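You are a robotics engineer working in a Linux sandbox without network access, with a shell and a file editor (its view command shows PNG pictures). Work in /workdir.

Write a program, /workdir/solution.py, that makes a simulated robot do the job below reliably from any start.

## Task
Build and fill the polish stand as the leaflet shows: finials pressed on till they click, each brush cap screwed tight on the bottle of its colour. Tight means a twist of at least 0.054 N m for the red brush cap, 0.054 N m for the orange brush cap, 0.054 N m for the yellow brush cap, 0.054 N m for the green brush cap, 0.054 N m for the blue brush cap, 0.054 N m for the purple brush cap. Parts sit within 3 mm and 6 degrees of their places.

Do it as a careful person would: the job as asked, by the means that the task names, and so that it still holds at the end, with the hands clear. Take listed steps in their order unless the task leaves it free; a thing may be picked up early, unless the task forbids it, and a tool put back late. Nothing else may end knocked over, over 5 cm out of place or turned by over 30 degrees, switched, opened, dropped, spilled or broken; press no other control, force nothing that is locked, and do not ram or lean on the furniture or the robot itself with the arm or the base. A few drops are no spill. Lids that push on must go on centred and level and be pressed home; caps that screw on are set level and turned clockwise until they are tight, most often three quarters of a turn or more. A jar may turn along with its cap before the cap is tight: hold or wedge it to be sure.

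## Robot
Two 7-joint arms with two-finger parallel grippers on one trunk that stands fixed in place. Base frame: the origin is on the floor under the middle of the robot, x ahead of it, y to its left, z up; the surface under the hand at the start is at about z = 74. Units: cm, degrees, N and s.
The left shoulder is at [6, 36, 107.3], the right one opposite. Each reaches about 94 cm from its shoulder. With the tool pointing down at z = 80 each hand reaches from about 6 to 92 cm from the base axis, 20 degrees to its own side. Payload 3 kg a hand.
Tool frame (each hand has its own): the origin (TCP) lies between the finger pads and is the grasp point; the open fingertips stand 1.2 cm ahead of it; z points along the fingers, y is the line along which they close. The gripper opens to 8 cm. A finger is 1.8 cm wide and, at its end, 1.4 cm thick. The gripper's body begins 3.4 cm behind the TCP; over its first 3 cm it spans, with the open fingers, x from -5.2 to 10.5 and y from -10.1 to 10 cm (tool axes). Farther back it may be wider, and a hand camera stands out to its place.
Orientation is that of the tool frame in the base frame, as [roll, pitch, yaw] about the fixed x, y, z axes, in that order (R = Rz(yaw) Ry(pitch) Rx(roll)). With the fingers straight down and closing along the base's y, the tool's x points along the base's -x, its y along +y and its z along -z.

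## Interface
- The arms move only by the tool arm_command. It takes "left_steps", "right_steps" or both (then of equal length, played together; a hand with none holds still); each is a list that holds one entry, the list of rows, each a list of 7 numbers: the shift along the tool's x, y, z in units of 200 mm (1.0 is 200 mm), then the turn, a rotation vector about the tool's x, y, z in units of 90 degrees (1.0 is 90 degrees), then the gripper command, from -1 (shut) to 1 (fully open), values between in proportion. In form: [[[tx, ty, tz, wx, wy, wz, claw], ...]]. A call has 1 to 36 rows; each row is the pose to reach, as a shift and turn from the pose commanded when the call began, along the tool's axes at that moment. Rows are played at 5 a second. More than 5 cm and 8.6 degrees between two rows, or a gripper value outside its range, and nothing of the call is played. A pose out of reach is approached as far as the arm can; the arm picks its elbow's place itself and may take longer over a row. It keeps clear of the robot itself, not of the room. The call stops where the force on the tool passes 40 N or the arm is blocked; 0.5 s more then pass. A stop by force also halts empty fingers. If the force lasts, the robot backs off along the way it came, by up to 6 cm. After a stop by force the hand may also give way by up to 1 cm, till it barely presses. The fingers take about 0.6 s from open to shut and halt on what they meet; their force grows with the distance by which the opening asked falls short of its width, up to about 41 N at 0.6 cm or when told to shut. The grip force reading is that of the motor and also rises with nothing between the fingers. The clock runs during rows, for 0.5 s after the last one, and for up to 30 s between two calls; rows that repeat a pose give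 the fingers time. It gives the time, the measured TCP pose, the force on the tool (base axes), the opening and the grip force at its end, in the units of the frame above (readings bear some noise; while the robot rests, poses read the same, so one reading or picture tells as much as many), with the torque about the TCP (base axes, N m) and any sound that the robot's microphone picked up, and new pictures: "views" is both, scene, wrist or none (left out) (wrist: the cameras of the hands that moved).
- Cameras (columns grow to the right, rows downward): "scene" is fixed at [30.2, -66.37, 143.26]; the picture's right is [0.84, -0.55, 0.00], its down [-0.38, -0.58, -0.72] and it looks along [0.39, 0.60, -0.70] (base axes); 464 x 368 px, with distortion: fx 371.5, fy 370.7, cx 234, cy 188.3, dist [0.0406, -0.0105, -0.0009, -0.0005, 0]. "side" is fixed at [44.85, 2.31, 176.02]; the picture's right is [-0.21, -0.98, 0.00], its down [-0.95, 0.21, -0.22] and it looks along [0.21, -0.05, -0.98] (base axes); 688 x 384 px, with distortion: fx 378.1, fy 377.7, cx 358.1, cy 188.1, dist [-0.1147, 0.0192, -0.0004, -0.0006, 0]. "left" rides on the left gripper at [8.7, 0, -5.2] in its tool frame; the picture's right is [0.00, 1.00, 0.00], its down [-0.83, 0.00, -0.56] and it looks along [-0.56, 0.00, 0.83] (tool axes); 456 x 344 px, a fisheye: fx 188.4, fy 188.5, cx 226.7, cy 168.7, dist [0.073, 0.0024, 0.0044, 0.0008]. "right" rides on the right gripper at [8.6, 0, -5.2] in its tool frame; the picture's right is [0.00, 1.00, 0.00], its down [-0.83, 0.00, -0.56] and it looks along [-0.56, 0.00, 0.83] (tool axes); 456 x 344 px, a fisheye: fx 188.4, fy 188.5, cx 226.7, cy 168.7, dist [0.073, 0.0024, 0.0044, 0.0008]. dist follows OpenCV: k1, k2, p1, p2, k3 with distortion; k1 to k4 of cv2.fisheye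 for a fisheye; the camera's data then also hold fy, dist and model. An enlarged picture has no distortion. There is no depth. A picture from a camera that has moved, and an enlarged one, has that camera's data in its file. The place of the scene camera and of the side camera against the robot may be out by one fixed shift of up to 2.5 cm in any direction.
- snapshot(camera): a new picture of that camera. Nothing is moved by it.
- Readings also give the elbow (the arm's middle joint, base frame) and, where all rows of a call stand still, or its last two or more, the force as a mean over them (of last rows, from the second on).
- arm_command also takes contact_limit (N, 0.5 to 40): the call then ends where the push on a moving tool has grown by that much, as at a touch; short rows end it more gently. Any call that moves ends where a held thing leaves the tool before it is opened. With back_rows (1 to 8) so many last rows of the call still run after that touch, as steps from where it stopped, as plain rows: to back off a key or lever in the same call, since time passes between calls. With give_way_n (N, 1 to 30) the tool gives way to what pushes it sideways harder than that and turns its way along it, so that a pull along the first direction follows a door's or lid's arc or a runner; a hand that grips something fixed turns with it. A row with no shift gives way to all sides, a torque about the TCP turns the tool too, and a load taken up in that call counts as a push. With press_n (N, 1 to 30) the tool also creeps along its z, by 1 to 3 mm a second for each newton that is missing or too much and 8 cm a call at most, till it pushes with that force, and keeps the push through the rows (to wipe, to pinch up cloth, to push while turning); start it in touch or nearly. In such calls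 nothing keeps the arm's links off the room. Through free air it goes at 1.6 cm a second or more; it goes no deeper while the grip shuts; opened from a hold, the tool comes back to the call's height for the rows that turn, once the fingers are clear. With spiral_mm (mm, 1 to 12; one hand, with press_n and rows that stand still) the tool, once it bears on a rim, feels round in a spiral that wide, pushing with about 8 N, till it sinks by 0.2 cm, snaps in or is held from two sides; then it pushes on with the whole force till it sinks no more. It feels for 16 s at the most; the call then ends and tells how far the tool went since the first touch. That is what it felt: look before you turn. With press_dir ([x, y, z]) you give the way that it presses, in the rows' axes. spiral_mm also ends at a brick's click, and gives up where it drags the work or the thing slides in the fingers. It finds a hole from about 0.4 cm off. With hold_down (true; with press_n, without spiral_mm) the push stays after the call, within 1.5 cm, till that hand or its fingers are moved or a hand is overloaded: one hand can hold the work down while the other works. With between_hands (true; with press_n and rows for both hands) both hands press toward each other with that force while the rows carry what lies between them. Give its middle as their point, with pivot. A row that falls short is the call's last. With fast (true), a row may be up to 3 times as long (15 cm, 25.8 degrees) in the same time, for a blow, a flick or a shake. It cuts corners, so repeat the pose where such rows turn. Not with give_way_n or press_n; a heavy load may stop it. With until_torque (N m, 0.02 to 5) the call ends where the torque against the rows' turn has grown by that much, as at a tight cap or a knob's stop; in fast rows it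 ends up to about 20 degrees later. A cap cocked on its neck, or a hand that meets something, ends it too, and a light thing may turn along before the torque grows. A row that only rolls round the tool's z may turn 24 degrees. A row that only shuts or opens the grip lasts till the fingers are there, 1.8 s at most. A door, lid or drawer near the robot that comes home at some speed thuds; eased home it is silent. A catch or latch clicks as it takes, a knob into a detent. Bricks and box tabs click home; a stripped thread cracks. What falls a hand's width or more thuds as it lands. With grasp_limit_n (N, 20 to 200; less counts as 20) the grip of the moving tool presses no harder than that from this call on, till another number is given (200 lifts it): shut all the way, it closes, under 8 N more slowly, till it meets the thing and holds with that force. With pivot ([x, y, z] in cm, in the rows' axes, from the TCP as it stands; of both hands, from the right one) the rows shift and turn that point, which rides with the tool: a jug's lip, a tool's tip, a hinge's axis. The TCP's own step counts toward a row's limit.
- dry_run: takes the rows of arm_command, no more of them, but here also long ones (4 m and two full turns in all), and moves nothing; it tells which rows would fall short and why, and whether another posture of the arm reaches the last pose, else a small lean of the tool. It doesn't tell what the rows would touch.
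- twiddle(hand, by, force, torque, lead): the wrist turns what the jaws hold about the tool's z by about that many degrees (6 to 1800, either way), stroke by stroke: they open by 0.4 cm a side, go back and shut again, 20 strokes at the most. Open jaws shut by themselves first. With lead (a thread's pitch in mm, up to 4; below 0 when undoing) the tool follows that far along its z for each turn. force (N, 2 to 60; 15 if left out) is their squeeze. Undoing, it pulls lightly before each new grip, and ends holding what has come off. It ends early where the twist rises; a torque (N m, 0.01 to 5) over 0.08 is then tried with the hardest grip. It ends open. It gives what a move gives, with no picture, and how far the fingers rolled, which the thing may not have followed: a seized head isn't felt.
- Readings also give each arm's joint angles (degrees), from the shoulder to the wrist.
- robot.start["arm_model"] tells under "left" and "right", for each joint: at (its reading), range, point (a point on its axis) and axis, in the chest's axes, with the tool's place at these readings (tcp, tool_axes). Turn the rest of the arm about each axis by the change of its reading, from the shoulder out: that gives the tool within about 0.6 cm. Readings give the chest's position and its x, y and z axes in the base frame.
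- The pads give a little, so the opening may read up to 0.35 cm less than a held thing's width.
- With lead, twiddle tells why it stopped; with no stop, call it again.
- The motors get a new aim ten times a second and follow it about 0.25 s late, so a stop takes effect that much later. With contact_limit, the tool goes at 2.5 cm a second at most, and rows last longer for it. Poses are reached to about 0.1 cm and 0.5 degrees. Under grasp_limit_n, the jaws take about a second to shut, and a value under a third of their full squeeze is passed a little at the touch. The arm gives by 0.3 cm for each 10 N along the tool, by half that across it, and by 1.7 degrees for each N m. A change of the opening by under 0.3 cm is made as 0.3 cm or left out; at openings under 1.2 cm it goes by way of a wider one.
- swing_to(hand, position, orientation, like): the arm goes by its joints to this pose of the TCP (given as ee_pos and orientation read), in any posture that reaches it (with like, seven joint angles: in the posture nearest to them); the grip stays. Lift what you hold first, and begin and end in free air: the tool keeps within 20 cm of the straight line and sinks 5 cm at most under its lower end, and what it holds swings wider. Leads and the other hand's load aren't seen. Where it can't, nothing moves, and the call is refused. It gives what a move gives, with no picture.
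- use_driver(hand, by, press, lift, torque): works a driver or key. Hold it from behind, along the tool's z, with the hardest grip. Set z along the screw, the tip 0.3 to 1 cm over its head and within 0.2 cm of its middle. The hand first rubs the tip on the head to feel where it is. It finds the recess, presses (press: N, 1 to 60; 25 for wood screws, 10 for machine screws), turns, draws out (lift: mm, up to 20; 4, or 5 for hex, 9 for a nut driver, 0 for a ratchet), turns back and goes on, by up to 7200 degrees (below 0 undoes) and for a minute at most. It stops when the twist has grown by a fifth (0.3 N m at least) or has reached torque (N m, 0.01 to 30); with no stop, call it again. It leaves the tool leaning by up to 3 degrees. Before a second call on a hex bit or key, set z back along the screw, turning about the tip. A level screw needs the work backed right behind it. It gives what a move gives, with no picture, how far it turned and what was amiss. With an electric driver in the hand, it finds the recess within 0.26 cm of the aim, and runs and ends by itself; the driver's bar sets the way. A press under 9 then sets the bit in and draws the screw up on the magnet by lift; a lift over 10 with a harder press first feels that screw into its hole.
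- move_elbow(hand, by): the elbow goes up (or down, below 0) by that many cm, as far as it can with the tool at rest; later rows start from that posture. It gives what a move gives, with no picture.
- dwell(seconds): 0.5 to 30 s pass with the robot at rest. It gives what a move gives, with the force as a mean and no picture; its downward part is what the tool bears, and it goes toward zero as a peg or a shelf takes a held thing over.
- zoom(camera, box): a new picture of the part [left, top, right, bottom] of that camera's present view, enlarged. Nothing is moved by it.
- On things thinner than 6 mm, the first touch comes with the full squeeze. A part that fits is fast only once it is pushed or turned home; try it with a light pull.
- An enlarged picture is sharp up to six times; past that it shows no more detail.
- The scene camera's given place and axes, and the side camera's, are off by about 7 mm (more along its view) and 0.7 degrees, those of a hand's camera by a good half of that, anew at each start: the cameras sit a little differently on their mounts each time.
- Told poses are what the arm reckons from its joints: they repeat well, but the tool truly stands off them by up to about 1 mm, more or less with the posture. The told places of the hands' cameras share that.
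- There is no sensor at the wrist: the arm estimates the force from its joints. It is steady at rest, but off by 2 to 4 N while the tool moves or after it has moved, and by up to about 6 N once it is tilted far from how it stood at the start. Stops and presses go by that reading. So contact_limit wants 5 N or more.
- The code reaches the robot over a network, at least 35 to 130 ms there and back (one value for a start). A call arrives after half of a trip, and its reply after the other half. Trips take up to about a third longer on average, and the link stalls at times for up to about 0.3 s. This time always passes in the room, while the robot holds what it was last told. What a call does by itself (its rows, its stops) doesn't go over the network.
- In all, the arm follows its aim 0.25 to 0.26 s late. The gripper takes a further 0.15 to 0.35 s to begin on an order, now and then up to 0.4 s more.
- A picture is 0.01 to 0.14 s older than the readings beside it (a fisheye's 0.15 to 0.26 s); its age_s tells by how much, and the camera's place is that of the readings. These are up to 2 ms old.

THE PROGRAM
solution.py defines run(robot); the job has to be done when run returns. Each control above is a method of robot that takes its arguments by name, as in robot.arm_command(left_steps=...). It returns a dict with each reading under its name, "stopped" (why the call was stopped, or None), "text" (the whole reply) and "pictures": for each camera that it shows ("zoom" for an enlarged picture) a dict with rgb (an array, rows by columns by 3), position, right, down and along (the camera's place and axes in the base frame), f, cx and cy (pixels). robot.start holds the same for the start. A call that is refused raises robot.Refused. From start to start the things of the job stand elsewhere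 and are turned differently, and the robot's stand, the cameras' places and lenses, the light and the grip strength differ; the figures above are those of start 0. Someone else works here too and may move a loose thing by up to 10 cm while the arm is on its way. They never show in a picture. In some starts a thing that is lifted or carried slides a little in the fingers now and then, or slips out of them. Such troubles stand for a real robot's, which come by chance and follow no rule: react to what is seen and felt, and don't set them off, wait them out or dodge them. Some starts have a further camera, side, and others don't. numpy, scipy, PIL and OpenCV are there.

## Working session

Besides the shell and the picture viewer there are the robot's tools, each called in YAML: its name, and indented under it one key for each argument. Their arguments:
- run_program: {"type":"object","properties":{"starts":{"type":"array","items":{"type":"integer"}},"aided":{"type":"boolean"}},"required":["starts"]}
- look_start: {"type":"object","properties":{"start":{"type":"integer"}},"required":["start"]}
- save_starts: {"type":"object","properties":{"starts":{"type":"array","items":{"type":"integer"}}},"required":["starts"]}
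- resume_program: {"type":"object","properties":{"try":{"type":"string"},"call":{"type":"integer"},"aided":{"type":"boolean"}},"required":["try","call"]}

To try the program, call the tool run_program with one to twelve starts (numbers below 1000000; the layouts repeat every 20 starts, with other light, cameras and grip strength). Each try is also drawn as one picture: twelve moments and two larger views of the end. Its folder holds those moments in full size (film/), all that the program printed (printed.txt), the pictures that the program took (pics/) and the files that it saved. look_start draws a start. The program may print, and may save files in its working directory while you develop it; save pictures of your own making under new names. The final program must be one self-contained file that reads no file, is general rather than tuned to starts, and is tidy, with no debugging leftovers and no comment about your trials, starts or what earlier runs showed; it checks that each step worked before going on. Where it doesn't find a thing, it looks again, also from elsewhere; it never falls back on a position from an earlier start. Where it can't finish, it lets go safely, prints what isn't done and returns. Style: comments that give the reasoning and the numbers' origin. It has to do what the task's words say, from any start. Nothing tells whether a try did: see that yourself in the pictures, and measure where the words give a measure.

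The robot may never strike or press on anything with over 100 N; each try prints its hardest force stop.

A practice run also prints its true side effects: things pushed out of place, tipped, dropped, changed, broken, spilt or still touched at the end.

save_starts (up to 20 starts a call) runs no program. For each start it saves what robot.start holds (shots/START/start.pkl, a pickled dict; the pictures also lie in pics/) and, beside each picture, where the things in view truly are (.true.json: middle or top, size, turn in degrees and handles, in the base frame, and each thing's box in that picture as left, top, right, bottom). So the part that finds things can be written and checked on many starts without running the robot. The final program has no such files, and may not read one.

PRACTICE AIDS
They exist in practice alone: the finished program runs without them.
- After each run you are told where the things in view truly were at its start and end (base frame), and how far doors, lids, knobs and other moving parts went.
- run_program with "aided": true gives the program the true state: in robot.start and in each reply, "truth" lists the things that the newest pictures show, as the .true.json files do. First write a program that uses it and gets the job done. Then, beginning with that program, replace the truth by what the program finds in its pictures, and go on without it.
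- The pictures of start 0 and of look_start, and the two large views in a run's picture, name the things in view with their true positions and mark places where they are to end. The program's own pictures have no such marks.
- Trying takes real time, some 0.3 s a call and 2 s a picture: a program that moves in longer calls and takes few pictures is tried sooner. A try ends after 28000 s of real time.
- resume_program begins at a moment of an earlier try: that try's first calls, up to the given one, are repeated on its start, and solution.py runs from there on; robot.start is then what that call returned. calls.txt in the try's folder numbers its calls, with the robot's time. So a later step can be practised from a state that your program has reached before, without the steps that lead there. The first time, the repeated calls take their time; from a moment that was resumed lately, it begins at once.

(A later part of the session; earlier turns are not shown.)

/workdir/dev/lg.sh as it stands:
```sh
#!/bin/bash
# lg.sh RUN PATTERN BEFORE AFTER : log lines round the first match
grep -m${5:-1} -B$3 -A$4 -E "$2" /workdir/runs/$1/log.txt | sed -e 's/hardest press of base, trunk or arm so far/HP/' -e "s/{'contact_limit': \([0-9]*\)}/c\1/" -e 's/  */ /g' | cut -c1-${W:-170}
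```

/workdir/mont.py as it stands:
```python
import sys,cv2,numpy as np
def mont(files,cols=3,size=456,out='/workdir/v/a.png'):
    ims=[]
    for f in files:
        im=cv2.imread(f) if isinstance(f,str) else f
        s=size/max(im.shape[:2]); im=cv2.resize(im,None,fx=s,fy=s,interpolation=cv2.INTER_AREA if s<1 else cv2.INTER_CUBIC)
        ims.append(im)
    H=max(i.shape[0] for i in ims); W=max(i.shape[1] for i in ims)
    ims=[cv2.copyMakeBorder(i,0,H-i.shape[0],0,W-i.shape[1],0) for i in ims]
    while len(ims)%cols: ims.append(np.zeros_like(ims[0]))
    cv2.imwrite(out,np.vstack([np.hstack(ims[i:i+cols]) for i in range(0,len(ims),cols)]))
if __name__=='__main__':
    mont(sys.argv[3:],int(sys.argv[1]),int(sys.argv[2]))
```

View /workdir/runs/037_start117/film.png

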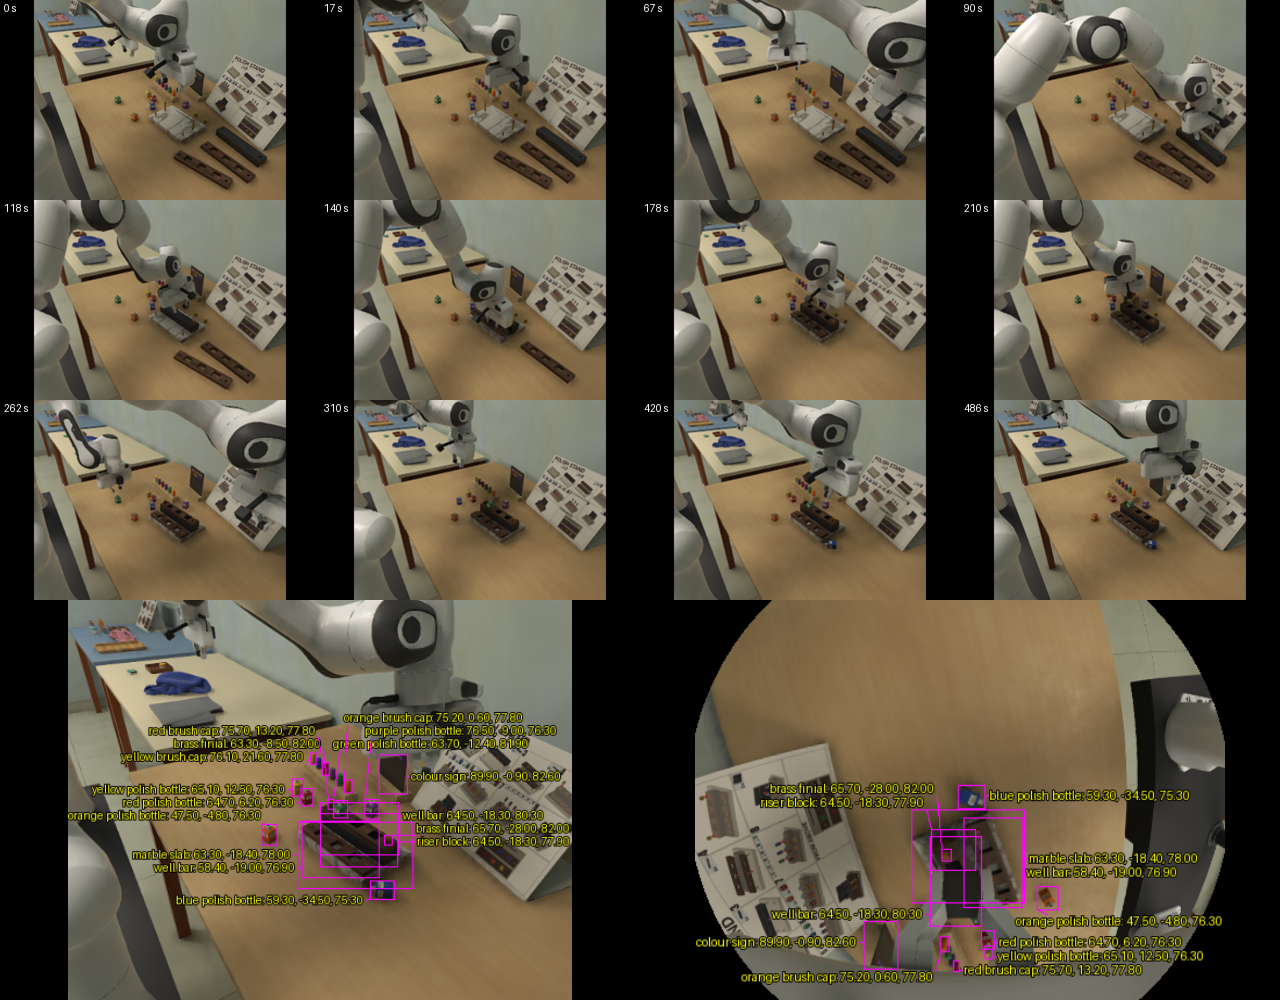

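```bash
cd /workdir && grep -H "slipped out" runs/*/log.txt | grep "##" | grep -v Giving | cut -c1-150; echo; grep -H "slid?" runs/037*/log.txt | cut -c1-170; echo; grep -c "unwind" runs/037*/log.txt; grep -h "unwind" -A2 runs/037*/log.txt | cut -c1-150 | head -20
```

```text
runs/033_start104/log.txt:## Setback at the red bottle: the red bottle has slipped out of the fingers.
runs/033_start104/log.txt:## Setback at the orange bottle: the orange bottle has slipped out of the fingers.
runs/033_start110/log.txt:## Setback at the orange bottle: the orange bottle has slipped out of the fingers.
runs/037_start114/log.txt:## Setback at the purple bottle: the purple bottle has slipped out of the fingers.
runs/037_start115/log.txt:## Setback at the purple bottle: the purple bottle has slipped out of the fingers.
runs/037_start117/log.txt:## Setback at the blue bottle: the blue bottle has slipped out of the fingers.
runs/037_start120/log.txt:## Setback at the red bottle: the red bottle has slipped out of the fingers.
runs/037_start128/log.txt:## Setback at the red bottle: the red bottle has slipped out of the fingers.

runs/037_start112/log.txt:  > slid? 33.90 52.27 0.98 [-0.06 -0.02  0.01  0.14  1.98 -0.03]
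runs/037_start112/log.txt:  > slid? 63.36 64.56 0.87 [-0.01 -0.07 -0.05  0.31  0.17  0.25]
runs/037_start112/log.txt:  > slid? -28.86 62.88 0.88 [-0.01 -0.06 -0.05  0.21 -1.53  0.28]
runs/037_start113/log.txt:  > slid? -38.04 94.89 1.00 [ 0.14  0.01  0.42 -0.05  0.3   0.14]
runs/037_start113/log.txt:  > slid? 34.53 39.63 0.92 [ 0.06 -0.   -0.04 -0.04 -0.41  0.01]
runs/037_start113/log.txt:  > slid? 14.29 19.39 0.93 [ 0.07 -0.   -0.04  0.04 -0.51 -0.01]
runs/037_start113/log.txt:  > slid? 34.70 38.68 0.92 [ 0.02  0.   -0.01 -0.05  0.35  0.01]
runs/037_start113/log.txt:  > slid? 18.57 22.09 0.85 [ 0.02  0.   -0.01  0.09 -0.15 -0.01]
runs/037_start113/log.txt:  > slid? 15.73 19.73 0.84 [ 0.01 -0.   -0.01  0.03  0.3  -0.01]
runs/037_start113/log.txt:  > slid? 54.03 69.81 0.88 [-0.18 -0.07  0.11  0.48  0.08  0.35]
runs/037_start113/log.txt:  > slid? -74.66 45.63 0.85 [-0.2  -0.06  0.11  0.25 -1.48  0.13]
runs/037_start114/log.txt:  > slid? -190.64 64.91 0.90 [-0.05  0.    0.66  0.25  1.41 -0.25]
runs/037_start114/log.txt:  > slid? 64.51 67.64 0.91 [ 0.01  0.01 -0.    0.08  0.05  0.03]
runs/037_start114/log.txt:  > slid? -28.74 95.16 0.99 [ 0.07 -0.    0.16  0.07 -0.35 -0.05]
runs/037_start114/log.txt:  > slid? -0.00 -0.00 0.00 [-0.  0. -0.  0. -4.  0.]
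runs/037_start114/log.txt:  > slid? 39.02 61.94 0.90 [ 2.31 -0.01  1.3   0.53  0.54  0.1 ]
runs/037_start114/log.txt:  > slid? 34.78 37.36 0.87 [ 2.25 -0.    1.36  0.21 -0.32  0.03]
runs/037_start115/log.txt:  > slid? -29.43 84.01 0.98 [ 0.02 -0.01  0.72  0.32 -0.17  0.26]
runs/037_start115/log.txt:  > slid? -0.00 -0.00 0.00 [-0.  0.  0. -0. -0.  0.]
runs/037_start115/log.txt:  > slid? -0.00 -0.00 0.00 [ 0. -0.  0. -0.  0. -0.]
runs/037_start115/log.txt:  > slid? -141.30 35.04 0.82 [-0.21 -0.04  0.17  0.74  0.03  0.34]
runs/037_start115/log.txt:  > slid? -131.65 44.19 0.85 [ 0.02 -0.02 -0.04  0.3  -3.02 -0.04]
runs/037_start116/log.txt:  > slid? -0.00 -0.00 0.00 [ 0.  0.  0. -0.  9. -0.]
runs/037_start116/log.txt:  > slid? 13.83 18.81 0.92 [-0.07 -0.02  0.02  0.08  4.12 -0.02]
runs/037_start116/log.txt:  > slid? 74.78 74.83 0.88 [-0.02 -0.02 -0.01  0.38  0.07  0.47]
runs/037_start116/log.txt:  > slid? -112.19 38.49 0.83 [-0.01 -0.01 -0.04  0.54 -2.13  0.35]
runs/037_start118/log.txt:  > slid? 54.47 61.69 0.90 [ 0.   -0.   -0.    0.03 -0.06 -0.  ]
runs/037_start118/log.txt:  > slid? 36.89 60.56 0.91 [ 0.02  0.02 -0.01  0.08 -0.14  0.09]
runs/037_start118/log.txt:  > slid? 29.32 18.79 0.84 [ 0.14  0.   -0.14 -0.14 -0.33  0.04]
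runs/037_start118/log.txt:  > slid? 2.47 18.22 0.83 [ 0.1  -0.02 -0.06 -0.32 -0.23  0.06]
runs/037_start118/log.txt:  > slid? 7.67 7.69 0.78 [ 0.   -0.02  0.01 -0.28  0.17  0.06]
runs/037_start118/log.txt:  > slid? 12.89 20.87 0.84 [ 0.02 -0.01 -0.01 -0.25  0.21  0.08]
runs/037_start118/log.txt:  > slid? -1.10 26.50 0.87 [-0.12 -0.01  0.13 -0.12  0.92  0.03]
runs/037_start118/log.txt:  > slid? 12.17 15.53 0.82 [ 0.01 -0.    0.    0.   -0.16 -0.  ]
runs/037_start118/log.txt:  > slid? 38.53 42.53 0.83 [-0.06 -0.01  0.09 -0.23  0.36 -0.05]
runs/037_start118/log.txt:  > slid? -119.64 30.35 0.81 [-0.04 -0.01  0.1  -0.21 -1.91 -0.03]
runs/037_start119/log.txt:  > slid? 62.15 68.54 0.90 [-0.01 -0.   -0.   -0.01  0.14  0.05]
runs/037_start119/log.txt:  > slid? 59.07 63.06 0.91 [ 0.02  0.02 -0.    0.07 -0.21  0.08]
runs/037_start119/log.txt:  > slid? 6.74 26.60 0.92 [ 0.05 -0.01  0.28 -0.11 11.33  0.03]
runs/037_start119/log.txt:  > slid? 31.56 48.98 0.95 [-0.37  0.    0.17 -0.02 -0.53  0.03]
runs/037_start119/log.txt:  > slid? 34.35 49.86 0.96 [-0.24 -0.01  0.12  0.03 -0.32 -0.04]
runs/037_start119/log.txt:  > slid? 33.73 50.64 0.95 [-0.06 -0.01  0.04 -0.02 -0.33 -0.  ]
runs/037_start119/log.txt:  > slid? -0.64 54.90 0.98 [ 0.04  0.01  0.24  0.01 -0.31 -0.11]
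runs/037_start119/log.txt:  > slid? 3.25 8.91 0.95 [-0.09  0.    0.04 -0.01  2.25 -0.01]
runs/037_start119/log.txt:  > slid? -0.00 -0.00 0.00 [ 0. -0.  0. -0.  4. -0.]
runs/037_start119/log.txt:  > slid? 7.19 13.62 1.00 [ 0.41  0.02 -0.31 -0.1  -4.11  0.04]
runs/037_start119/log.txt:  > slid? 30.98 62.13 0.86 [-0.26 -0.06  0.07 -0.22  0.21  0.05]
runs/037_start119/log.txt:  > slid? -94.62 51.90 0.86 [-0.28 -0.04  0.09  0.22 -1.16 -0.  ]
runs/037_start120/log.txt:  > slid? 62.90 62.90 0.89 [-0.01  0.01 -0.01  0.05  0.29 -0.02]
runs/037_start120/log.txt:  > slid? 9.91 51.63 0.99 [ 0.04  0.01  0.13  0.14  0.45 -0.18]
runs/037_start120/log.txt:  > slid? -0.00 -0.00 0.00 [ 0.  0. -0.  0. -9.  0.]
runs/037_start120/log.txt:  > slid? -4.89 54.62 0.84 [-0.04  0.01  0.13  0.13  0.19  0.25]
runs/037_start120/log.txt:  > slid? -2.04 80.27 0.91 [-0.   -0.   -0.    0.18 -2.01  0.17]
runs/037_start122/log.txt:  > slid? 45.16 47.55 0.86 [-0.03  0.01 -0.    0.03  0.17 -0.03]
runs/037_start122/log.txt:  > slid? 49.80 51.81 0.88 [ 0.01 -0.01  0.   -0.05  0.08 -0.06]
runs/037_start122/log.txt:  > slid? 17.40 21.57 0.85 [ 0.01 -0.   -0.02  0.26  0.64 -0.12]
runs/037_start122/log.txt:  > slid? 59.69 68.78 0.88 [-0.02  0.05  0.06  0.06 -0.17  0.1 ]
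runs/037_start122/log.txt:  > slid? -126.63 16.96 0.79 [ 0.03  0.06  0.06 -0.14 -1.52 -0.08]
runs/037_start128/log.txt:  > slid? 30.36 41.69 0.95 [ 0.02 -0.    0.01  0.04 -0.54 -0.  ]
runs/037_start128/log.txt:  > slid? 18.88 30.41 0.88 [ 0.02 -0.   -0.01  0.04  0.22 -0.05]
runs/037_start128/log.txt:  > slid? 26.86 28.45 0.87 [ 0.01 -0.    0.   -0.05  0.19  0.02]
runs/037_start128/log.txt:  > slid? 7.44 22.65 1.00 [-0.01 -0.   -0.   -0.01  2.2   0.01]
runs/037_start128/log.txt:  > slid? 67.32 74.52 0.89 [ 0.03 -0.02 -0.13 -0.14 -0.05 -0.04]
runs/037_start128/log.txt:  > slid? -43.94 62.65 0.88 [ 0.02 -0.02 -0.11 -0.23 -2.17 -0.08]
runs/037_start130/log.txt:  > slid? 34.00 35.19 0.83 [-0.   -0.    0.    0.   -0.15  0.01]
runs/037_start130/log.txt:  > slid? 25.05 37.43 0.84 [-0.01  0.01 -0.   -0.04 -0.11  0.05]
runs/037_start130/log.txt:  > slid? 9.88 18.63 1.00 [  0.03  -0.01  -0.     0.   -12.33  -0.  ]
runs/037_start130/log.txt:  > slid? 21.39 31.51 0.91 [ 0.05 -0.   -0.03 -0.31 -0.33  0.03]
runs/037_start130/log.txt:  > slid? 29.54 33.33 0.91 [ 0.    0.   -0.01  0.17  0.19  0.  ]
runs/037_start130/log.txt:  > slid? 15.76 28.52 0.89 [ 0.01 -0.   -0.01  0.05  0.16 -0.  ]
runs/037_start130/log.txt:  > slid? 48.51 60.48 0.88 [ 0.03  0.02  0.12 -0.21  0.23 -0.04]
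runs/037_start130/log.txt:  > slid? -111.50 51.86 0.88 [ 0.05  0.    0.07 -0.16  2.75  0.05]

runs/037_start112/log.txt:1
runs/037_start113/log.txt:0
runs/037_start114/log.txt:1
runs/037_start115/log.txt:0
runs/037_start116/log.txt:0
runs/037_start117/log.txt:0
runs/037_start118/log.txt:0
runs/037_start119/log.txt:0
runs/037_start120/log.txt:0
runs/037_start122/log.txt:0
runs/037_start128/log.txt:0
runs/037_start130/log.txt:0
  > unwind right [-58.1   6.   31.8 115.3  -3.7  59.5 -24.2]
526 1246 r swing_to  {'hand': 'right', 'position': [56.87, -62.08, 104.95], 'orientation': [-180.0, 0.1, 179.7], 'like': [3.0, 1.0, 0.4, 114.8, 0.0, 6
  > unwound [-27.1   5.1  -0.1 115.3   0.2  59.4 -27. ]
--
  > unwind right [-44.7   6.   17.8 115.   -1.6  59.6 -26.3]
526 1248 r swing_to  {'hand': 'right', 'position': [56.94, -62.19, 104.66], 'orientation': [179.4, -0.1, -179.7], 'like': [0.8, -0.7, -0.5, 131.0, 0.0
  > unwound [-25.1   5.7  -2.3 115.    0.9  59.6 -28.1]
```

```bash
cd /workdir && W=200 dev/lg.sh 037_start119 "STEP blue cap" 0 140
```

```text
==== STEP blue cap cpu 98
 > plan blue cap left [ -0.07 0.07 2.69 63.5 153.31 -8.36] 0.70
476 1076 r 14 [56.94, -61.98, 105.08] [-180.0, 0.1, -179.9] F [-2.4, -1.4, -1.1] g 3.48 0.0 
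477 1078 l 2 [56.6, 61.91, 105.11] [179.9, 0.1, -179.6] F [0.9, -0.5, -0.1] g 2.96 0.2 
478 1081 l 16 [72.43, 18.64, 86.06] [179.8, 14.9, 135.1] F [1.0, -1.4, 1.2] g 2.96 0.1 
 > confirm blue cap 0.97 [0.03 0.11 0. 0. 0. 0. ]
 measure [131] sag [ 0.02 -0.01 -0. ] blue cap 0.95/44 [-0.02 0.02 0.06]
480 1083 l 3 c10 [72.44, 18.76, 83.53] [179.8, 14.8, 135.1] F [1.7, -0.3, 2.2] g 2.96 0.1 
481 1086 l 11 c10 [72.49, 18.82, 80.09] [179.8, 14.9, 135.1] F [1.3, -1.4, 1.7] g 2.96 0.2 
482 1087 l 2 [72.49, 18.82, 80.08] [179.8, 14.9, 135.1] F [1.3, -1.4, 1.6] g 1.66 33.9 
 measure [132] sag [-0.03 0. -0. ] blue cap 1.00/11 [ 0.04 -0.06 -0.13]
 > grip [-0.13 -0.05 0.06 0.25 -0.1 0.28]
484 1089 l 8 [72.46, 18.8, 85.57] [179.8, 14.9, 135.1] F [1.1, -0.8, -0.7] g 1.66 33.8 
485 1091 l 3 [72.5, 18.74, 95.28] [179.8, 14.8, 135.2] F [0.6, -2.0, 0.8] g 1.66 34.3 
486 1093 l 10 [65.47, -17.46, 95.3] [179.6, 15.1, 111.6] F [1.7, 0.1, 1.5] g 1.66 34.0 
487 1095 l 4 [65.44, -17.45, 91.21] [179.8, 15.0, 111.7] F [1.5, -1.8, 0.3] g 1.66 33.8 
 > in hand 0.98 44.80
 measure [133, 134] sag [0.02 0.13 0. ] slab 0.98/66 [-0.17 -0.02 0.07] riser 0.92/34 [-0.17 -0.02 0.26] well bar 0.86/101 [-0.15 -0.05 0.18] well bar 0.79/109 [-0.23 0.03 -0.32] blue bottle 0.94/213 
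 measure [133, 134] sag [0.02 0.17 0.01] slab 0.98/66 [ 0.01 -0.01 0.03] riser 0.90/27 [ 0.01 -0.01 0.05] well bar 0.73/101 [-0.01 -0. 0.03] well bar 0.79/108 [-0. -0.03 0.05] blue bottle 0.92/213 [-0
490 1097 l 6 [65.55, -17.22, 90.17] [179.8, 15.0, 111.7] F [1.2, -1.6, 2.1] g 1.66 34.0 
 > hover [-0.03 0.04 3.75 0.02 0.06 -0.08]
491 1100 l 11 c8 [65.54, -17.24, 89.17] [179.9, 14.9, 111.7] F [1.6, -1.4, 2.4] g 1.66 33.5 
 > entry [-0.04 0.02 2.75 0.03 0.2 -0.11] None
492 1103 l 13 c18 [65.64, -17.24, 86.95] [179.8, 15.3, 111.7] F [0.8, -1.5, 11.1] g 1.66 33.4 
 > deep [ 0.06 0.04 0.54 -0.19 -0.15 -0.08]
493 1104 l 2 c18 [65.64, -17.24, 86.95] [179.8, 15.4, 111.7] F [1.0, -1.4, 11.2] g 1.66 34.1 
 > deep [ 0.06 0.04 0.54 -0.26 -0.22 -0.08]
494 1105 l 2 c18 [65.65, -17.24, 86.95] [179.7, 15.4, 111.7] F [1.0, -1.5, 11.1] g 1.66 33.4 
 > deep [ 0.08 0.05 0.54 -0.19 -0.29 -0.06]
 > in hand 1.00 11.70
 > misfit 0.54
496 1108 l 16 [65.62, -17.2, 91.28] [179.5, 15.2, 111.6] F [1.5, -0.8, -0.5] g 1.66 34.7 
497 1110 l 4 [65.56, -17.17, 91.29] [179.9, 14.9, 111.7] F [1.8, -0.8, 0.0] g 1.66 34.5 
 > in hand 0.97 44.80
 measure [136, 137] sag [ 0.02 0.06 -0.05] slab 0.99/70 [ 0.05 0.02 -0.04] riser 0.91/34 [ 0.05 0.01 -0. ] well bar 0.85/103 [ 0.05 0.02 -0.04] well bar 0.82/110 [ 0.05 0.04 -0.15] blue bottle 0.93/21
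 measure [136, 137] sag [ 0.02 0.09 -0.03] slab 0.99/70 [-0. -0.01 0.01] riser 0.90/27 [-0. -0. -0.] well bar 0.71/103 [-0. -0. 0.01] well bar 0.78/110 [ 0. -0.03 0.09] blue bottle 0.92/215 [-0. 0. -0
500 1112 l 6 [65.55, -17.15, 90.18] [179.9, 14.9, 111.7] F [0.6, -0.4, 2.2] g 1.66 33.9 
 > hover [-0.07 0.1 3.76 0.12 0.06 0.05]
501 1115 l 11 c8 [65.53, -17.17, 89.19] [179.9, 14.9, 111.7] F [1.6, -1.1, 2.6] g 1.66 33.9 
 > entry [-0.08 0.07 2.77 0.12 0.06 0.05] None
502 1118 l 13 c18 [65.62, -17.26, 86.95] [179.8, 15.2, 111.7] F [0.8, -0.1, 10.5] g 1.66 34.6 
 > deep [ 0.05 0.01 0.53 -0.03 -0.22 0.08]
503 1119 l 2 c18 [65.61, -17.26, 86.95] [179.7, 15.3, 111.7] F [1.2, -0.5, 10.0] g 1.66 34.1 
 > deep [ 0.05 0.01 0.53 -0.03 -0.36 0.11]
504 1120 l 2 c18 [65.61, -17.27, 86.95] [179.7, 15.3, 111.7] F [1.3, -0.8, 10.0] g 1.66 34.2 
 > deep [ 0.05 -0. 0.53 -0.03 -0.36 0.11]
 > in hand 1.00 11.70
 > misfit 0.53
506 1124 l 16 [65.61, -17.23, 91.32] [179.5, 15.2, 111.6] F [1.5, -1.2, 0.7] g 1.66 34.0 
507 1125 l 4 [65.56, -17.21, 91.34] [179.9, 14.9, 111.7] F [1.9, -1.4, 1.0] g 1.66 33.6 
 > in hand 0.97 45.10
 measure [139, 140] sag [ 0.02 0.06 -0.04] slab 0.99/69 [-0.02 0.01 -0.01] riser 0.92/34 [-0.02 0. 0.02] well bar 0.83/102 [-0.01 0. 0.01] well bar 0.86/110 [-0.02 0.05 -0.16] blue bottle 0.92/215 [ 0
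 measure [139, 140] sag [ 0.03 0.1 -0.02] slab 0.99/69 [-0. -0.01 0.03] riser 0.89/29 [-0. -0.01 0. ] well bar 0.74/102 [-0. -0.01 0.01] well bar 0.77/110 [ 0. -0.05 0.14] blue bottle 0.92/215 [-0.01 
510 1127 l 6 [65.67, -17.23, 90.18] [179.9, 14.9, 111.7] F [2.0, -1.3, 1.7] g 1.66 33.3 
 > hover [0.05 0.08 3.75 0.14 0.07 0.02]
511 1130 l 12 c8 [65.68, -17.28, 89.23] [179.9, 14.9, 111.7] F [2.0, -1.0, 1.8] g 1.66 34.6 
 > entry [0.08 0.04 2.8 0.14 0.07 0.02] None
512 1133 l 13 c18 [65.73, -17.28, 86.95] [179.9, 15.2, 111.7] F [0.1, -0.6, 10.6] g 1.66 34.4 
 > deep [ 0.13 0.05 0.52 -0.07 -0.14 0.02]
513 1134 l 2 c18 [65.73, -17.29, 86.94] [179.8, 15.3, 111.7] F [1.3, -0.3, 10.7] g 1.66 33.5 
 > deep [ 0.14 0.04 0.51 -0.07 -0.28 0.05]
514 1135 l 2 c18 [65.73, -17.3, 86.94] [179.8, 15.3, 111.7] F [1.5, -0.3, 10.6] g 1.66 34.2 
 > deep [ 0.15 0.03 0.51 -0.07 -0.28 0.05]
 > in hand 1.00 11.70
 > misfit 0.52
516 1139 l 16 [65.72, -17.26, 91.32] [179.9, 14.9, 111.7] F [1.8, -0.5, -0.8] g 1.66 33.9 
517 1140 l 4 [65.62, -17.25, 91.33] [179.9, 14.9, 111.7] F [2.2, -0.6, -0.2] g 1.66 33.8 
 > in hand 0.96 45.10
 measure [142, 143] sag [ 0.01 0.08 -0.05] slab 0.99/68 [-0. 0. -0.01] riser 0.93/36 [ 0. -0. 0.02] well bar 0.83/100 [ 0. -0. 0.] well bar 0.83/110 [-0.01 0.05 -0.08] blue bottle 0.93/215 [-0.02 0.01
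 measure [142, 143] sag [ 0.01 0.1 -0.02] slab 0.99/68 [-0. -0.01 0.02] riser 0.91/33 [-0.01 -0. -0.01] well bar 0.71/100 [-0.01 -0. 0.01] well bar 0.77/110 [-0. -0.04 0.14] blue bottle 0.93/215 [-0. 
520 1142 l 6 [65.48, -17.21, 90.2] [179.9, 14.9, 111.7] F [1.5, -0.9, 1.5] g 1.66 34.2 
 > hover [-0.12 0.04 3.77 0.2 0.11 -0.06]
521 1145 l 11 c8 [65.49, -17.22, 89.23] [179.9, 14.9, 111.7] F [1.4, -0.5, 2.5] g 1.66 34.4 
 > entry [-0.1 0.03 2.8 0.2 0.11 -0.06] None
522 1148 l 13 c18 [65.54, -17.26, 86.95] [179.7, 15.3, 111.7] F [0.7, 0.8, 10.2] g 1.66 33.9 
 > deep [-0.03 0.01 0.52 0.05 -0.31 -0.01]
523 1149 l 2 c18 [65.54, -17.27, 86.95] [179.7, 15.3, 111.7] F [0.9, 0.6, 10.2] g 1.66 33.8 
 > deep [-0.02 -0. 0.52 0.05 -0.31 -0.01]
524 1150 l 2 c18 [65.54, -17.28, 86.95] [179.7, 15.3, 111.7] F [1.0, 0.5, 10.2] g 1.66 34.4 
 > deep [-0.02 -0.01 0.52 0.05 -0.31 -0.01]
 > in hand 1.00 11.70
 > misfit 0.52
526 1154 l 16 [65.5, -17.28, 91.29] [179.5, 15.2, 111.6] F [1.4, -1.0, 0.0] g 1.66 33.9 
527 1156 l 4 [65.5, -17.29, 91.27] [179.9, 14.9, 111.7] F [1.5, -1.0, 0.4] g 1.66 33.7 
 > in hand 0.98 44.50
 measure [145, 146] sag [ 0.01 0.07 -0.05] slab 0.99/68 [ 0.02 0.02 -0.03] riser 0.92/35 [0.02 0.02 0. ] well bar 0.83/102 [ 0.02 0.02 -0.03] well bar 0.88/108 [ 0.01 0.05 -0.15] blue bottle 0.92/215 
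 measure [145, 146] sag [ 0.01 0.1 -0.02] slab 0.99/68 [-0. -0.01 0.02] riser 0.90/34 [-0. -0.01 0.01] well bar 0.73/103 [-0.01 -0.01 0.01] well bar 0.73/110 [-0. -0.03 0.11] blue bottle 0.91/215 [-0.
530 1158 l 6 [65.53, -17.18, 90.21] [179.9, 14.9, 111.7] F [2.4, -1.8, 1.7] g 1.66 34.1 
 > hover [-0.03 0.11 3.78 0.22 0.07 -0.15]
531 1160 l 11 c8 [65.53, -17.19, 89.25] [179.9, 14.9, 111.7] F [1.8, -0.6, 1.8] g 1.66 34.4 
 > entry [-0.03 0.1 2.82 0.22 0.07 -0.15] None
532 1164 l 13 c18 [65.51, -17.18, 86.97] [179.8, 15.3, 111.7] F [1.2, -1.9, 10.9] g 1.66 33.9 
 > deep [-0.04 0.09 0.54 0. -0.28 -0.13]
533 1164 l 2 c18 [65.52, -17.18, 86.97] [179.8, 15.3, 111.7] F [1.4, -1.9, 10.7] g 1.66 34.3 
 > deep [-0.03 0.09 0.54 0. -0.28 -0.13]
534 1165 l 2 c18 [65.53, -17.18, 86.97] [179.8, 15.3, 111.7] F [1.6, -1.9, 10.7] g 1.66 34.0 
 > deep [-0.02 0.09 0.54 0. -0.28 -0.13]
 > in hand 1.00 11.70
 > misfit 0.54
536 1169 l 16 [65.5, -17.12, 91.31] [179.9, 14.9, 111.7] F [1.0, -0.9, -1.2] g 1.66 34.2 
537 1171 l 4 [65.45, -17.25, 91.29] [179.9, 14.9, 111.7] F [1.2, -0.3, -0.9] g 1.66 34.1 
 > in hand 0.98 44.50
 measure [148, 149] sag [ 0.01 0.08 -0.02] slab 0.97/71 [-0.01 0.02 -0.02] riser 0.92/35 [-0.01 0.02 -0.01] well bar 0.82/103 [-0. 0.02 -0.01] well bar 0.85/110 [-0.01 0.05 -0.14] blue bottle 0.93/215
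 measure [148, 149] sag [ 0.01 0.11 -0.01] slab 0.97/71 [-0. -0.01 0. ] riser 0.89/35 [-0. -0. -0.01] well bar 0.71/103 [-0.01 -0. 0.01] well bar 0.69/110 [-0. -0.02 0.02] blue bottle 0.91/215 [-0. 0.
540 1173 l 6 [65.46, -17.21, 90.19] [179.9, 14.9, 111.7] F [1.4, -1.0, 2.4] g 1.66 33.9 
 > hover [-0.07 0.01 3.75 0.24 0.09 0.04]
541 1176 l 12 c8 [65.45, -17.24, 89.17] [179.9, 14.9, 111.7] F [1.5, -1.9, 2.6] g 1.66 33.9 
 > entry [-0.07 -0.03 2.73 0.24 0.09 0.04] None
542 1179 l 13 c18 [65.61, -17.31, 86.98] [179.7, 15.2, 111.7] F [-0.1, 1.1, 10.1] g 1.66 34.5 
 > deep [ 0.12 -0.03 0.54 0.17 -0.26 0.09]
543 1180 l 2 c18 [65.61, -17.32, 86.97] [179.7, 15.3, 111.7] F [0.3, 0.5, 9.7] g 1.66 34.0 
 > deep [ 0.13 -0.05 0.53 0.1 -0.33 0.09]
544 1181 l 2 c18 [65.62, -17.33, 86.97] [179.7, 15.3, 111.7] F [0.4, 0.4, 9.7] g 1.66 34.3 
 > deep [ 0.14 -0.05 0.53 0.1 -0.33 0.09]
 > in hand 1.00 11.70
 > misfit 0.54
546 1185 l 16 [65.6, -17.3, 91.27] [179.5, 15.2, 111.6] F [1.2, -1.0, 0.2] g 1.66 34.0 
## Setback at the blue cap: the blue cap does not go in.
547 1187 l 10 c15 [65.56, -17.23, 95.19] [179.5, 15.2, 111.6] F [2.2, -0.1, -0.6] g 1.66 33.8 
548 1190 l 11 [72.61, 22.92, 95.27] [-179.8, 15.3, 118.8] F [1.3, -1.6, 0.8] g 1.66 33.9 
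549 1192 l 6 [72.59, 23.0, 84.45] [-179.9, 15.2, 118.8] F [1.1, -0.2, 0.9] g 1.66 33.7 
 > in hand 0.92 44.80
 measure [151, 152] sag [ 0.03 0.07 -0.04] rack 0.99/141 [-0.24 -0.02 0.15]
 measure [151, 152] sag [ 0.03 0.1 -0.03] rack 0.98/141 [ 0. -0. 0.01] blue cap 0.91/87 [ 0. 0.01 -0. 0.1 0.13 -0.03]
552 1194 l 6 [72.55, 23.28, 83.35] [-179.9, 15.2, 118.8] F [1.2, -0.9, 1.3] g 1.66 34.0 
 > hover [-0.04 0.05 3.18 -0.09 0.14 -0.06]
553 1197 l 12 c8 [72.55, 23.25, 82.3] [-179.9, 15.2, 118.8] F [1.5, -0.8, 2.6] g 1.66 33.8 
 > entry [-0.04 0.02 2.13 -0.09 0.14 -0.06] None
554 1199 l 10 c18 [72.55, 23.26, 80.09] [-179.9, 15.2, 118.8] F [2.0, -1.0, 1.9] g 1.66 33.9 
 > deep [-0.04 0.02 -0.08 -0.09 0.14 -0.06]
 > in hand 1.00 11.70
 > misfit 0.09
556 1201 l 2 [72.55, 23.26, 80.08] [-179.9, 15.2, 118.8] F [2.0, -0.9, 2.0] g 2.37 0.1 
557 1203 l 8 [72.55, 23.28, 85.1] [-179.9, 15.2, 118.8] F [1.7, -1.6, -0.5] g 2.37 0.0 
558 1206 l 14 [65.58, 22.91, 102.23] [179.9, -9.8, 179.9] F [2.2, 0.1, -0.2] g 2.37 0.1 
560 1210 l 14 [71.47, 27.58, 102.74] [180.0, -15.0, 105.0] F [0.4, 0.7, 0.8] g 2.37 0.1 
 > group rack 0.91 [ 72.45 12.49 74. 0. -0. -91.19]
 > found blue cap [ 72.67 22.99 77.4 0. -0. -16.19]
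 > plan blue cap left [ -0.08 0.15 2.66 78.71 136.34 -17.45] 1.03
562 1213 l 2 [71.47, 27.59, 102.74] [180.0, -15.0, 105.0] F [0.4, 0.7, 0.7] g 2.96 0.1 
563 1215 l 9 [72.61, 23.19, 86.04] [-180.0, 25.0, 103.9] F [2.0, -1.1, 1.1] g 2.96 0.1 
```

```bash
cd /workdir && W=210 dev/lg.sh 037_start119 "^562 " 0 110 | grep -v "measure"; cat dev/pv.py
```

```text
562 1213 l 2 [71.47, 27.59, 102.74] [180.0, -15.0, 105.0] F [0.4, 0.7, 0.7] g 2.96 0.1 
563 1215 l 9 [72.61, 23.19, 86.04] [-180.0, 25.0, 103.9] F [2.0, -1.1, 1.1] g 2.96 0.1 
 > confirm blue cap 0.96 [-0.06 0.08 0. 0. 0. -0. ]
565 1217 l 3 c10 [72.55, 23.26, 83.51] [-180.0, 25.0, 103.9] F [1.8, -1.1, 1.2] g 2.96 0.1 
566 1220 l 11 c10 [72.51, 23.32, 80.02] [-180.0, 25.0, 103.9] F [1.3, -1.4, 1.7] g 2.96 0.0 
567 1221 l 2 [72.51, 23.32, 80.01] [-180.0, 25.0, 103.9] F [1.4, -1.2, 1.3] g 1.66 34.1 
 > grip [-0.12 -0.04 0.01 -0.05 -0.01 -0.08]
569 1223 l 8 [72.55, 23.27, 85.5] [-180.0, 25.0, 103.9] F [1.5, -1.1, -0.6] g 1.66 33.9 
570 1225 l 3 [72.53, 23.38, 95.09] [-179.9, 24.9, 103.9] F [1.8, -1.2, -0.2] g 1.66 34.0 
571 1228 l 11 [65.56, -17.2, 95.11] [-180.0, 25.1, 96.2] F [2.5, -1.2, 2.5] g 1.66 34.6 
572 1229 l 4 [65.55, -17.18, 91.14] [-180.0, 25.0, 96.2] F [0.7, -2.9, 1.0] g 1.66 33.5 
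 > in hand 1.00 44.70
575 1231 l 6 [65.6, -17.15, 90.14] [-179.7, 24.3, 95.8] F [1.2, -2.2, 2.2] g 1.66 33.8 
 > hover [-0.06 0.06 3.79 0.14 0.07 -0.08]
576 1234 l 11 c8 [65.61, -17.14, 89.11] [-179.7, 24.3, 95.8] F [0.8, -1.8, 2.6] g 1.66 33.9 
 > entry [-0.05 0.07 2.76 0.14 0.07 -0.08] None
577 1237 l 13 c18 [65.69, -17.2, 86.85] [180.0, 24.6, 95.7] F [0.0, -0.3, 11.4] g 1.66 34.3 
 > deep [ 0.06 0.04 0.5 0.02 -0.31 -0.06]
578 1238 l 2 c18 [65.69, -17.2, 86.85] [180.0, 24.7, 95.7] F [0.3, -0.6, 11.3] g 1.66 33.6 
 > deep [ 0.06 0.04 0.51 -0.07 -0.36 -0.06]
579 1239 l 2 c18 [65.7, -17.21, 86.85] [180.0, 24.7, 95.7] F [0.6, -0.8, 11.1] g 1.66 34.1 
 > deep [ 0.08 0.03 0.51 -0.07 -0.36 -0.06]
 > in hand 1.00 7.60
 > misfit 0.51
581 1243 l 16 [65.67, -17.16, 91.18] [-179.9, 24.7, 95.7] F [3.1, -1.5, 0.7] g 1.66 33.7 
582 1244 l 4 [65.67, -17.17, 91.17] [-179.4, 24.5, 95.9] F [3.0, -1.3, 0.9] g 1.66 33.5 
 > in hand 1.00 44.70
585 1246 l 6 [65.71, -17.16, 90.14] [-179.4, 24.5, 95.9] F [2.2, -1.6, 2.1] g 1.66 33.9 
 > hover [-0. 0.08 3.79 -0.23 0.23 -0.09]
586 1249 l 12 c8 [65.67, -17.15, 89.09] [-179.4, 24.5, 95.9] F [2.1, -1.8, 2.3] g 1.66 33.9 
 > entry [-0.04 0.07 2.74 -0.23 0.23 -0.09] None
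587 1252 l 13 c18 [65.69, -17.22, 86.87] [-180.0, 24.7, 95.7] F [0.0, -1.8, 10.8] g 1.66 34.0 
 > deep [ 0.03 0.02 0.52 -0.13 -0.34 -0.05]
588 1253 l 2 c18 [65.71, -17.22, 86.87] [179.9, 24.7, 95.6] F [0.3, -1.9, 10.8] g 1.66 34.1 
 > deep [ 0.05 0.03 0.52 -0.08 -0.42 -0.1 ]
589 1254 l 2 c18 [65.72, -17.24, 86.87] [179.9, 24.7, 95.7] F [0.7, -1.2, 10.9] g 1.66 34.0 
 > deep [ 0.07 0.01 0.52 -0.08 -0.42 -0. ]
 > in hand 1.00 7.60
 > misfit 0.53
591 1258 l 16 [65.69, -17.15, 91.2] [179.7, 24.5, 95.5] F [2.3, -1.4, -0.1] g 1.66 34.5 
592 1260 l 4 [65.7, -17.16, 91.18] [-179.8, 24.3, 95.7] F [1.9, -1.2, -0.4] g 1.66 33.7 
 > in hand 0.98 44.70
595 1262 l 6 [65.79, -17.16, 90.11] [-179.8, 24.3, 95.7] F [1.7, -0.8, 1.0] g 1.66 33.7 
 > hover [ 0.03 0.11 3.77 -0.08 -0.17 -0.21]
596 1265 l 12 c8 [65.76, -17.21, 89.05] [-179.8, 24.3, 95.7] F [1.4, -0.8, 1.7] g 1.66 34.0 
 > entry [ 0.03 0.05 2.71 -0.08 -0.17 -0.21] None
597 1268 l 13 c18 [65.79, -17.23, 86.87] [-180.0, 24.7, 95.7] F [0.8, -1.7, 10.7] g 1.66 34.2 
 > deep [ 0.08 0.03 0.53 -0.34 -0.52 -0.13]
598 1269 l 2 c18 [65.8, -17.23, 86.87] [-180.0, 24.7, 95.7] F [1.1, -1.8, 10.8] g 1.66 33.8 
 > deep [ 0.09 0.04 0.53 -0.34 -0.52 -0.13]
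599 1270 l 2 c18 [65.81, -17.23, 86.87] [-180.0, 24.7, 95.7] F [1.1, -1.8, 10.8] g 1.66 33.7 
 > deep [ 0.1 0.04 0.53 -0.34 -0.52 -0.13]
 > in hand 1.00 6.90
 > misfit 0.55
601 1274 l 16 [65.82, -17.15, 91.2] [-179.8, 24.3, 95.7] F [2.0, -1.3, -0.1] g 1.66 34.1 
602 1275 l 4 [65.65, -17.2, 91.21] [-179.8, 24.3, 95.7] F [2.1, -1.3, 0.1] g 1.66 34.2 
 > in hand 1.00 44.70
605 1277 l 6 [65.64, -17.2, 90.15] [-179.8, 24.3, 95.7] F [1.9, -2.9, 2.5] g 1.66 34.3 
 > hover [-0.1 -0.02 3.79 -0.18 -0.16 -0.23]
606 1280 l 12 c8 [65.61, -17.2, 89.11] [-179.8, 24.3, 95.7] F [1.9, -2.4, 2.3] g 1.66 34.7 
 > entry [-0.13 -0.04 2.75 -0.18 -0.16 -0.23] None
607 1283 l 13 c18 [65.66, -17.17, 86.86] [179.9, 24.3, 95.7] F [0.6, -0.5, 11.2] g 1.66 33.8 
 > deep [-0.08 0.01 0.5 -0.05 -0.4 -0.1 ]
608 1284 l 2 c18 [65.67, -17.18, 86.86] [179.9, 24.3, 95.7] F [0.9, -0.6, 10.9] g 1.66 33.9 
 > deep [-0.07 0.01 0.5 -0.05 -0.4 -0.1 ]
609 1285 l 2 c18 [65.68, -17.19, 86.86] [179.9, 24.3, 95.7] F [1.1, -0.9, 10.8] g 1.66 33.8 
 > deep [-0.06 0. 0.5 -0.05 -0.4 -0.1 ]
 > in hand 1.00 8.30
 > misfit 0.51
611 1289 l 16 [65.64, -17.1, 91.27] [179.7, 24.2, 95.6] F [1.1, -1.6, 0.1] g 1.66 33.6 
612 1290 l 4 [65.73, -17.12, 91.22] [-179.8, 23.9, 95.8] F [1.1, -1.5, 1.0] g 1.66 34.1 
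 > in hand 1.00 44.70
615 1292 l 6 [65.65, -16.98, 90.08] [-179.8, 23.9, 95.8] F [1.8, -1.6, 2.7] g 1.66 34.3 
 > hover [-0.11 0.13 3.74 0.14 0.11 -0.11]
616 1295 l 11 c8 [65.67, -17.02, 89.07] [-179.8, 24.0, 95.8] F [1.5, -2.2, 2.7] g 1.66 33.6 
 > entry [-0.07 0.1 2.73 0.06 0.06 -0.11] None
617 1298 l 13 c18 [65.7, -17.01, 86.87] [180.0, 24.4, 95.7] F [0.5, -1.4, 11.0] g 1.66 34.0 
 > deep [-0.03 0.11 0.53 -0.2 -0.3 -0.13]
618 1299 l 2 c18 [65.72, -17.0, 86.87] [179.9, 24.4, 95.7] F [0.8, -1.3, 10.9] g 1.66 34.3 
 > deep [-0.01 0.13 0.53 -0.15 -0.38 -0.08]
619 1300 l 2 c18 [65.73, -17.02, 86.87] [179.9, 24.3, 95.7] F [1.3, -0.8, 11.0] g 1.66 33.9 
 > deep [ 0. 0.12 0.53 -0.07 -0.33 -0.08]
 > in hand 1.00 7.60
 > misfit 0.54
621 1304 l 16 [65.67, -16.94, 91.21] [179.7, 24.2, 95.6] F [2.4, -1.6, -0.4] g 1.66 33.6 
622 1305 l 4 [65.64, -17.05, 91.2] [-179.8, 24.0, 95.8] F [2.2, -0.9, 0.1] g 1.66 33.9 
 > in hand 1.00 44.70
625 1308 l 6 [65.63, -17.12, 90.14] [-179.8, 23.9, 95.8] F [2.0, -0.8, 1.7] g 1.66 33.5 
 > hover [-0.01 -0.01 3.8 0.24 0.23 0.05]
626 1310 l 11 c8 [65.62, -17.13, 89.12] [-179.8, 24.0, 95.8] F [2.3, -1.2, 2.4] g 1.66 33.5 
 > entry [-0.01 -0.02 2.78 0.16 0.18 0.05] None
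627 1314 l 13 c18 [65.58, -17.18, 86.28] [-179.9, 24.0, 95.8] F [3.2, -2.0, 2.0] g 1.66 33.9 
 > deep [-0.02 -0.08 -0.06 0.2 0.1 0.09]
 > in hand 1.00 9.00
 > misfit 0.06
629 1315 l 2 [65.59, -17.14, 86.25] [-179.9, 24.0, 95.8] F [2.1, -0.8, 1.8] g 2.37 0.1 
630 1317 l 8 [65.63, -17.1, 91.27] [-179.9, 24.0, 95.8] F [1.0, -1.3, -0.9] g 2.37 0.0 
"pv.py DIR COLS SIZE n n n : raw pictures"
import sys,pickle; sys.path.insert(0,'/workdir')
from mont import mont
import cv2,numpy as np
ims=[]
for n in sys.argv[4:]:
    if n[0]=='o': ims.append(cv2.imread(f'{sys.argv[1]}/o{int(n[1:]):03d}.jpg')); continue
    im=pickle.load(open(f'{sys.argv[1]}/p{int(n):03d}.pkl','rb'))['rgb'][:,:,::-1]
    im=np.ascontiguousarray(np.clip(im*(140/np.percentile(im,75)),0,255).astype(np.uint8)); cv2.putText(im,n,(4,16),0,.55,(255,255,255)); ims.append(im)
mont(ims,int(sys.argv[2]),int(sys.argv[3]))
```

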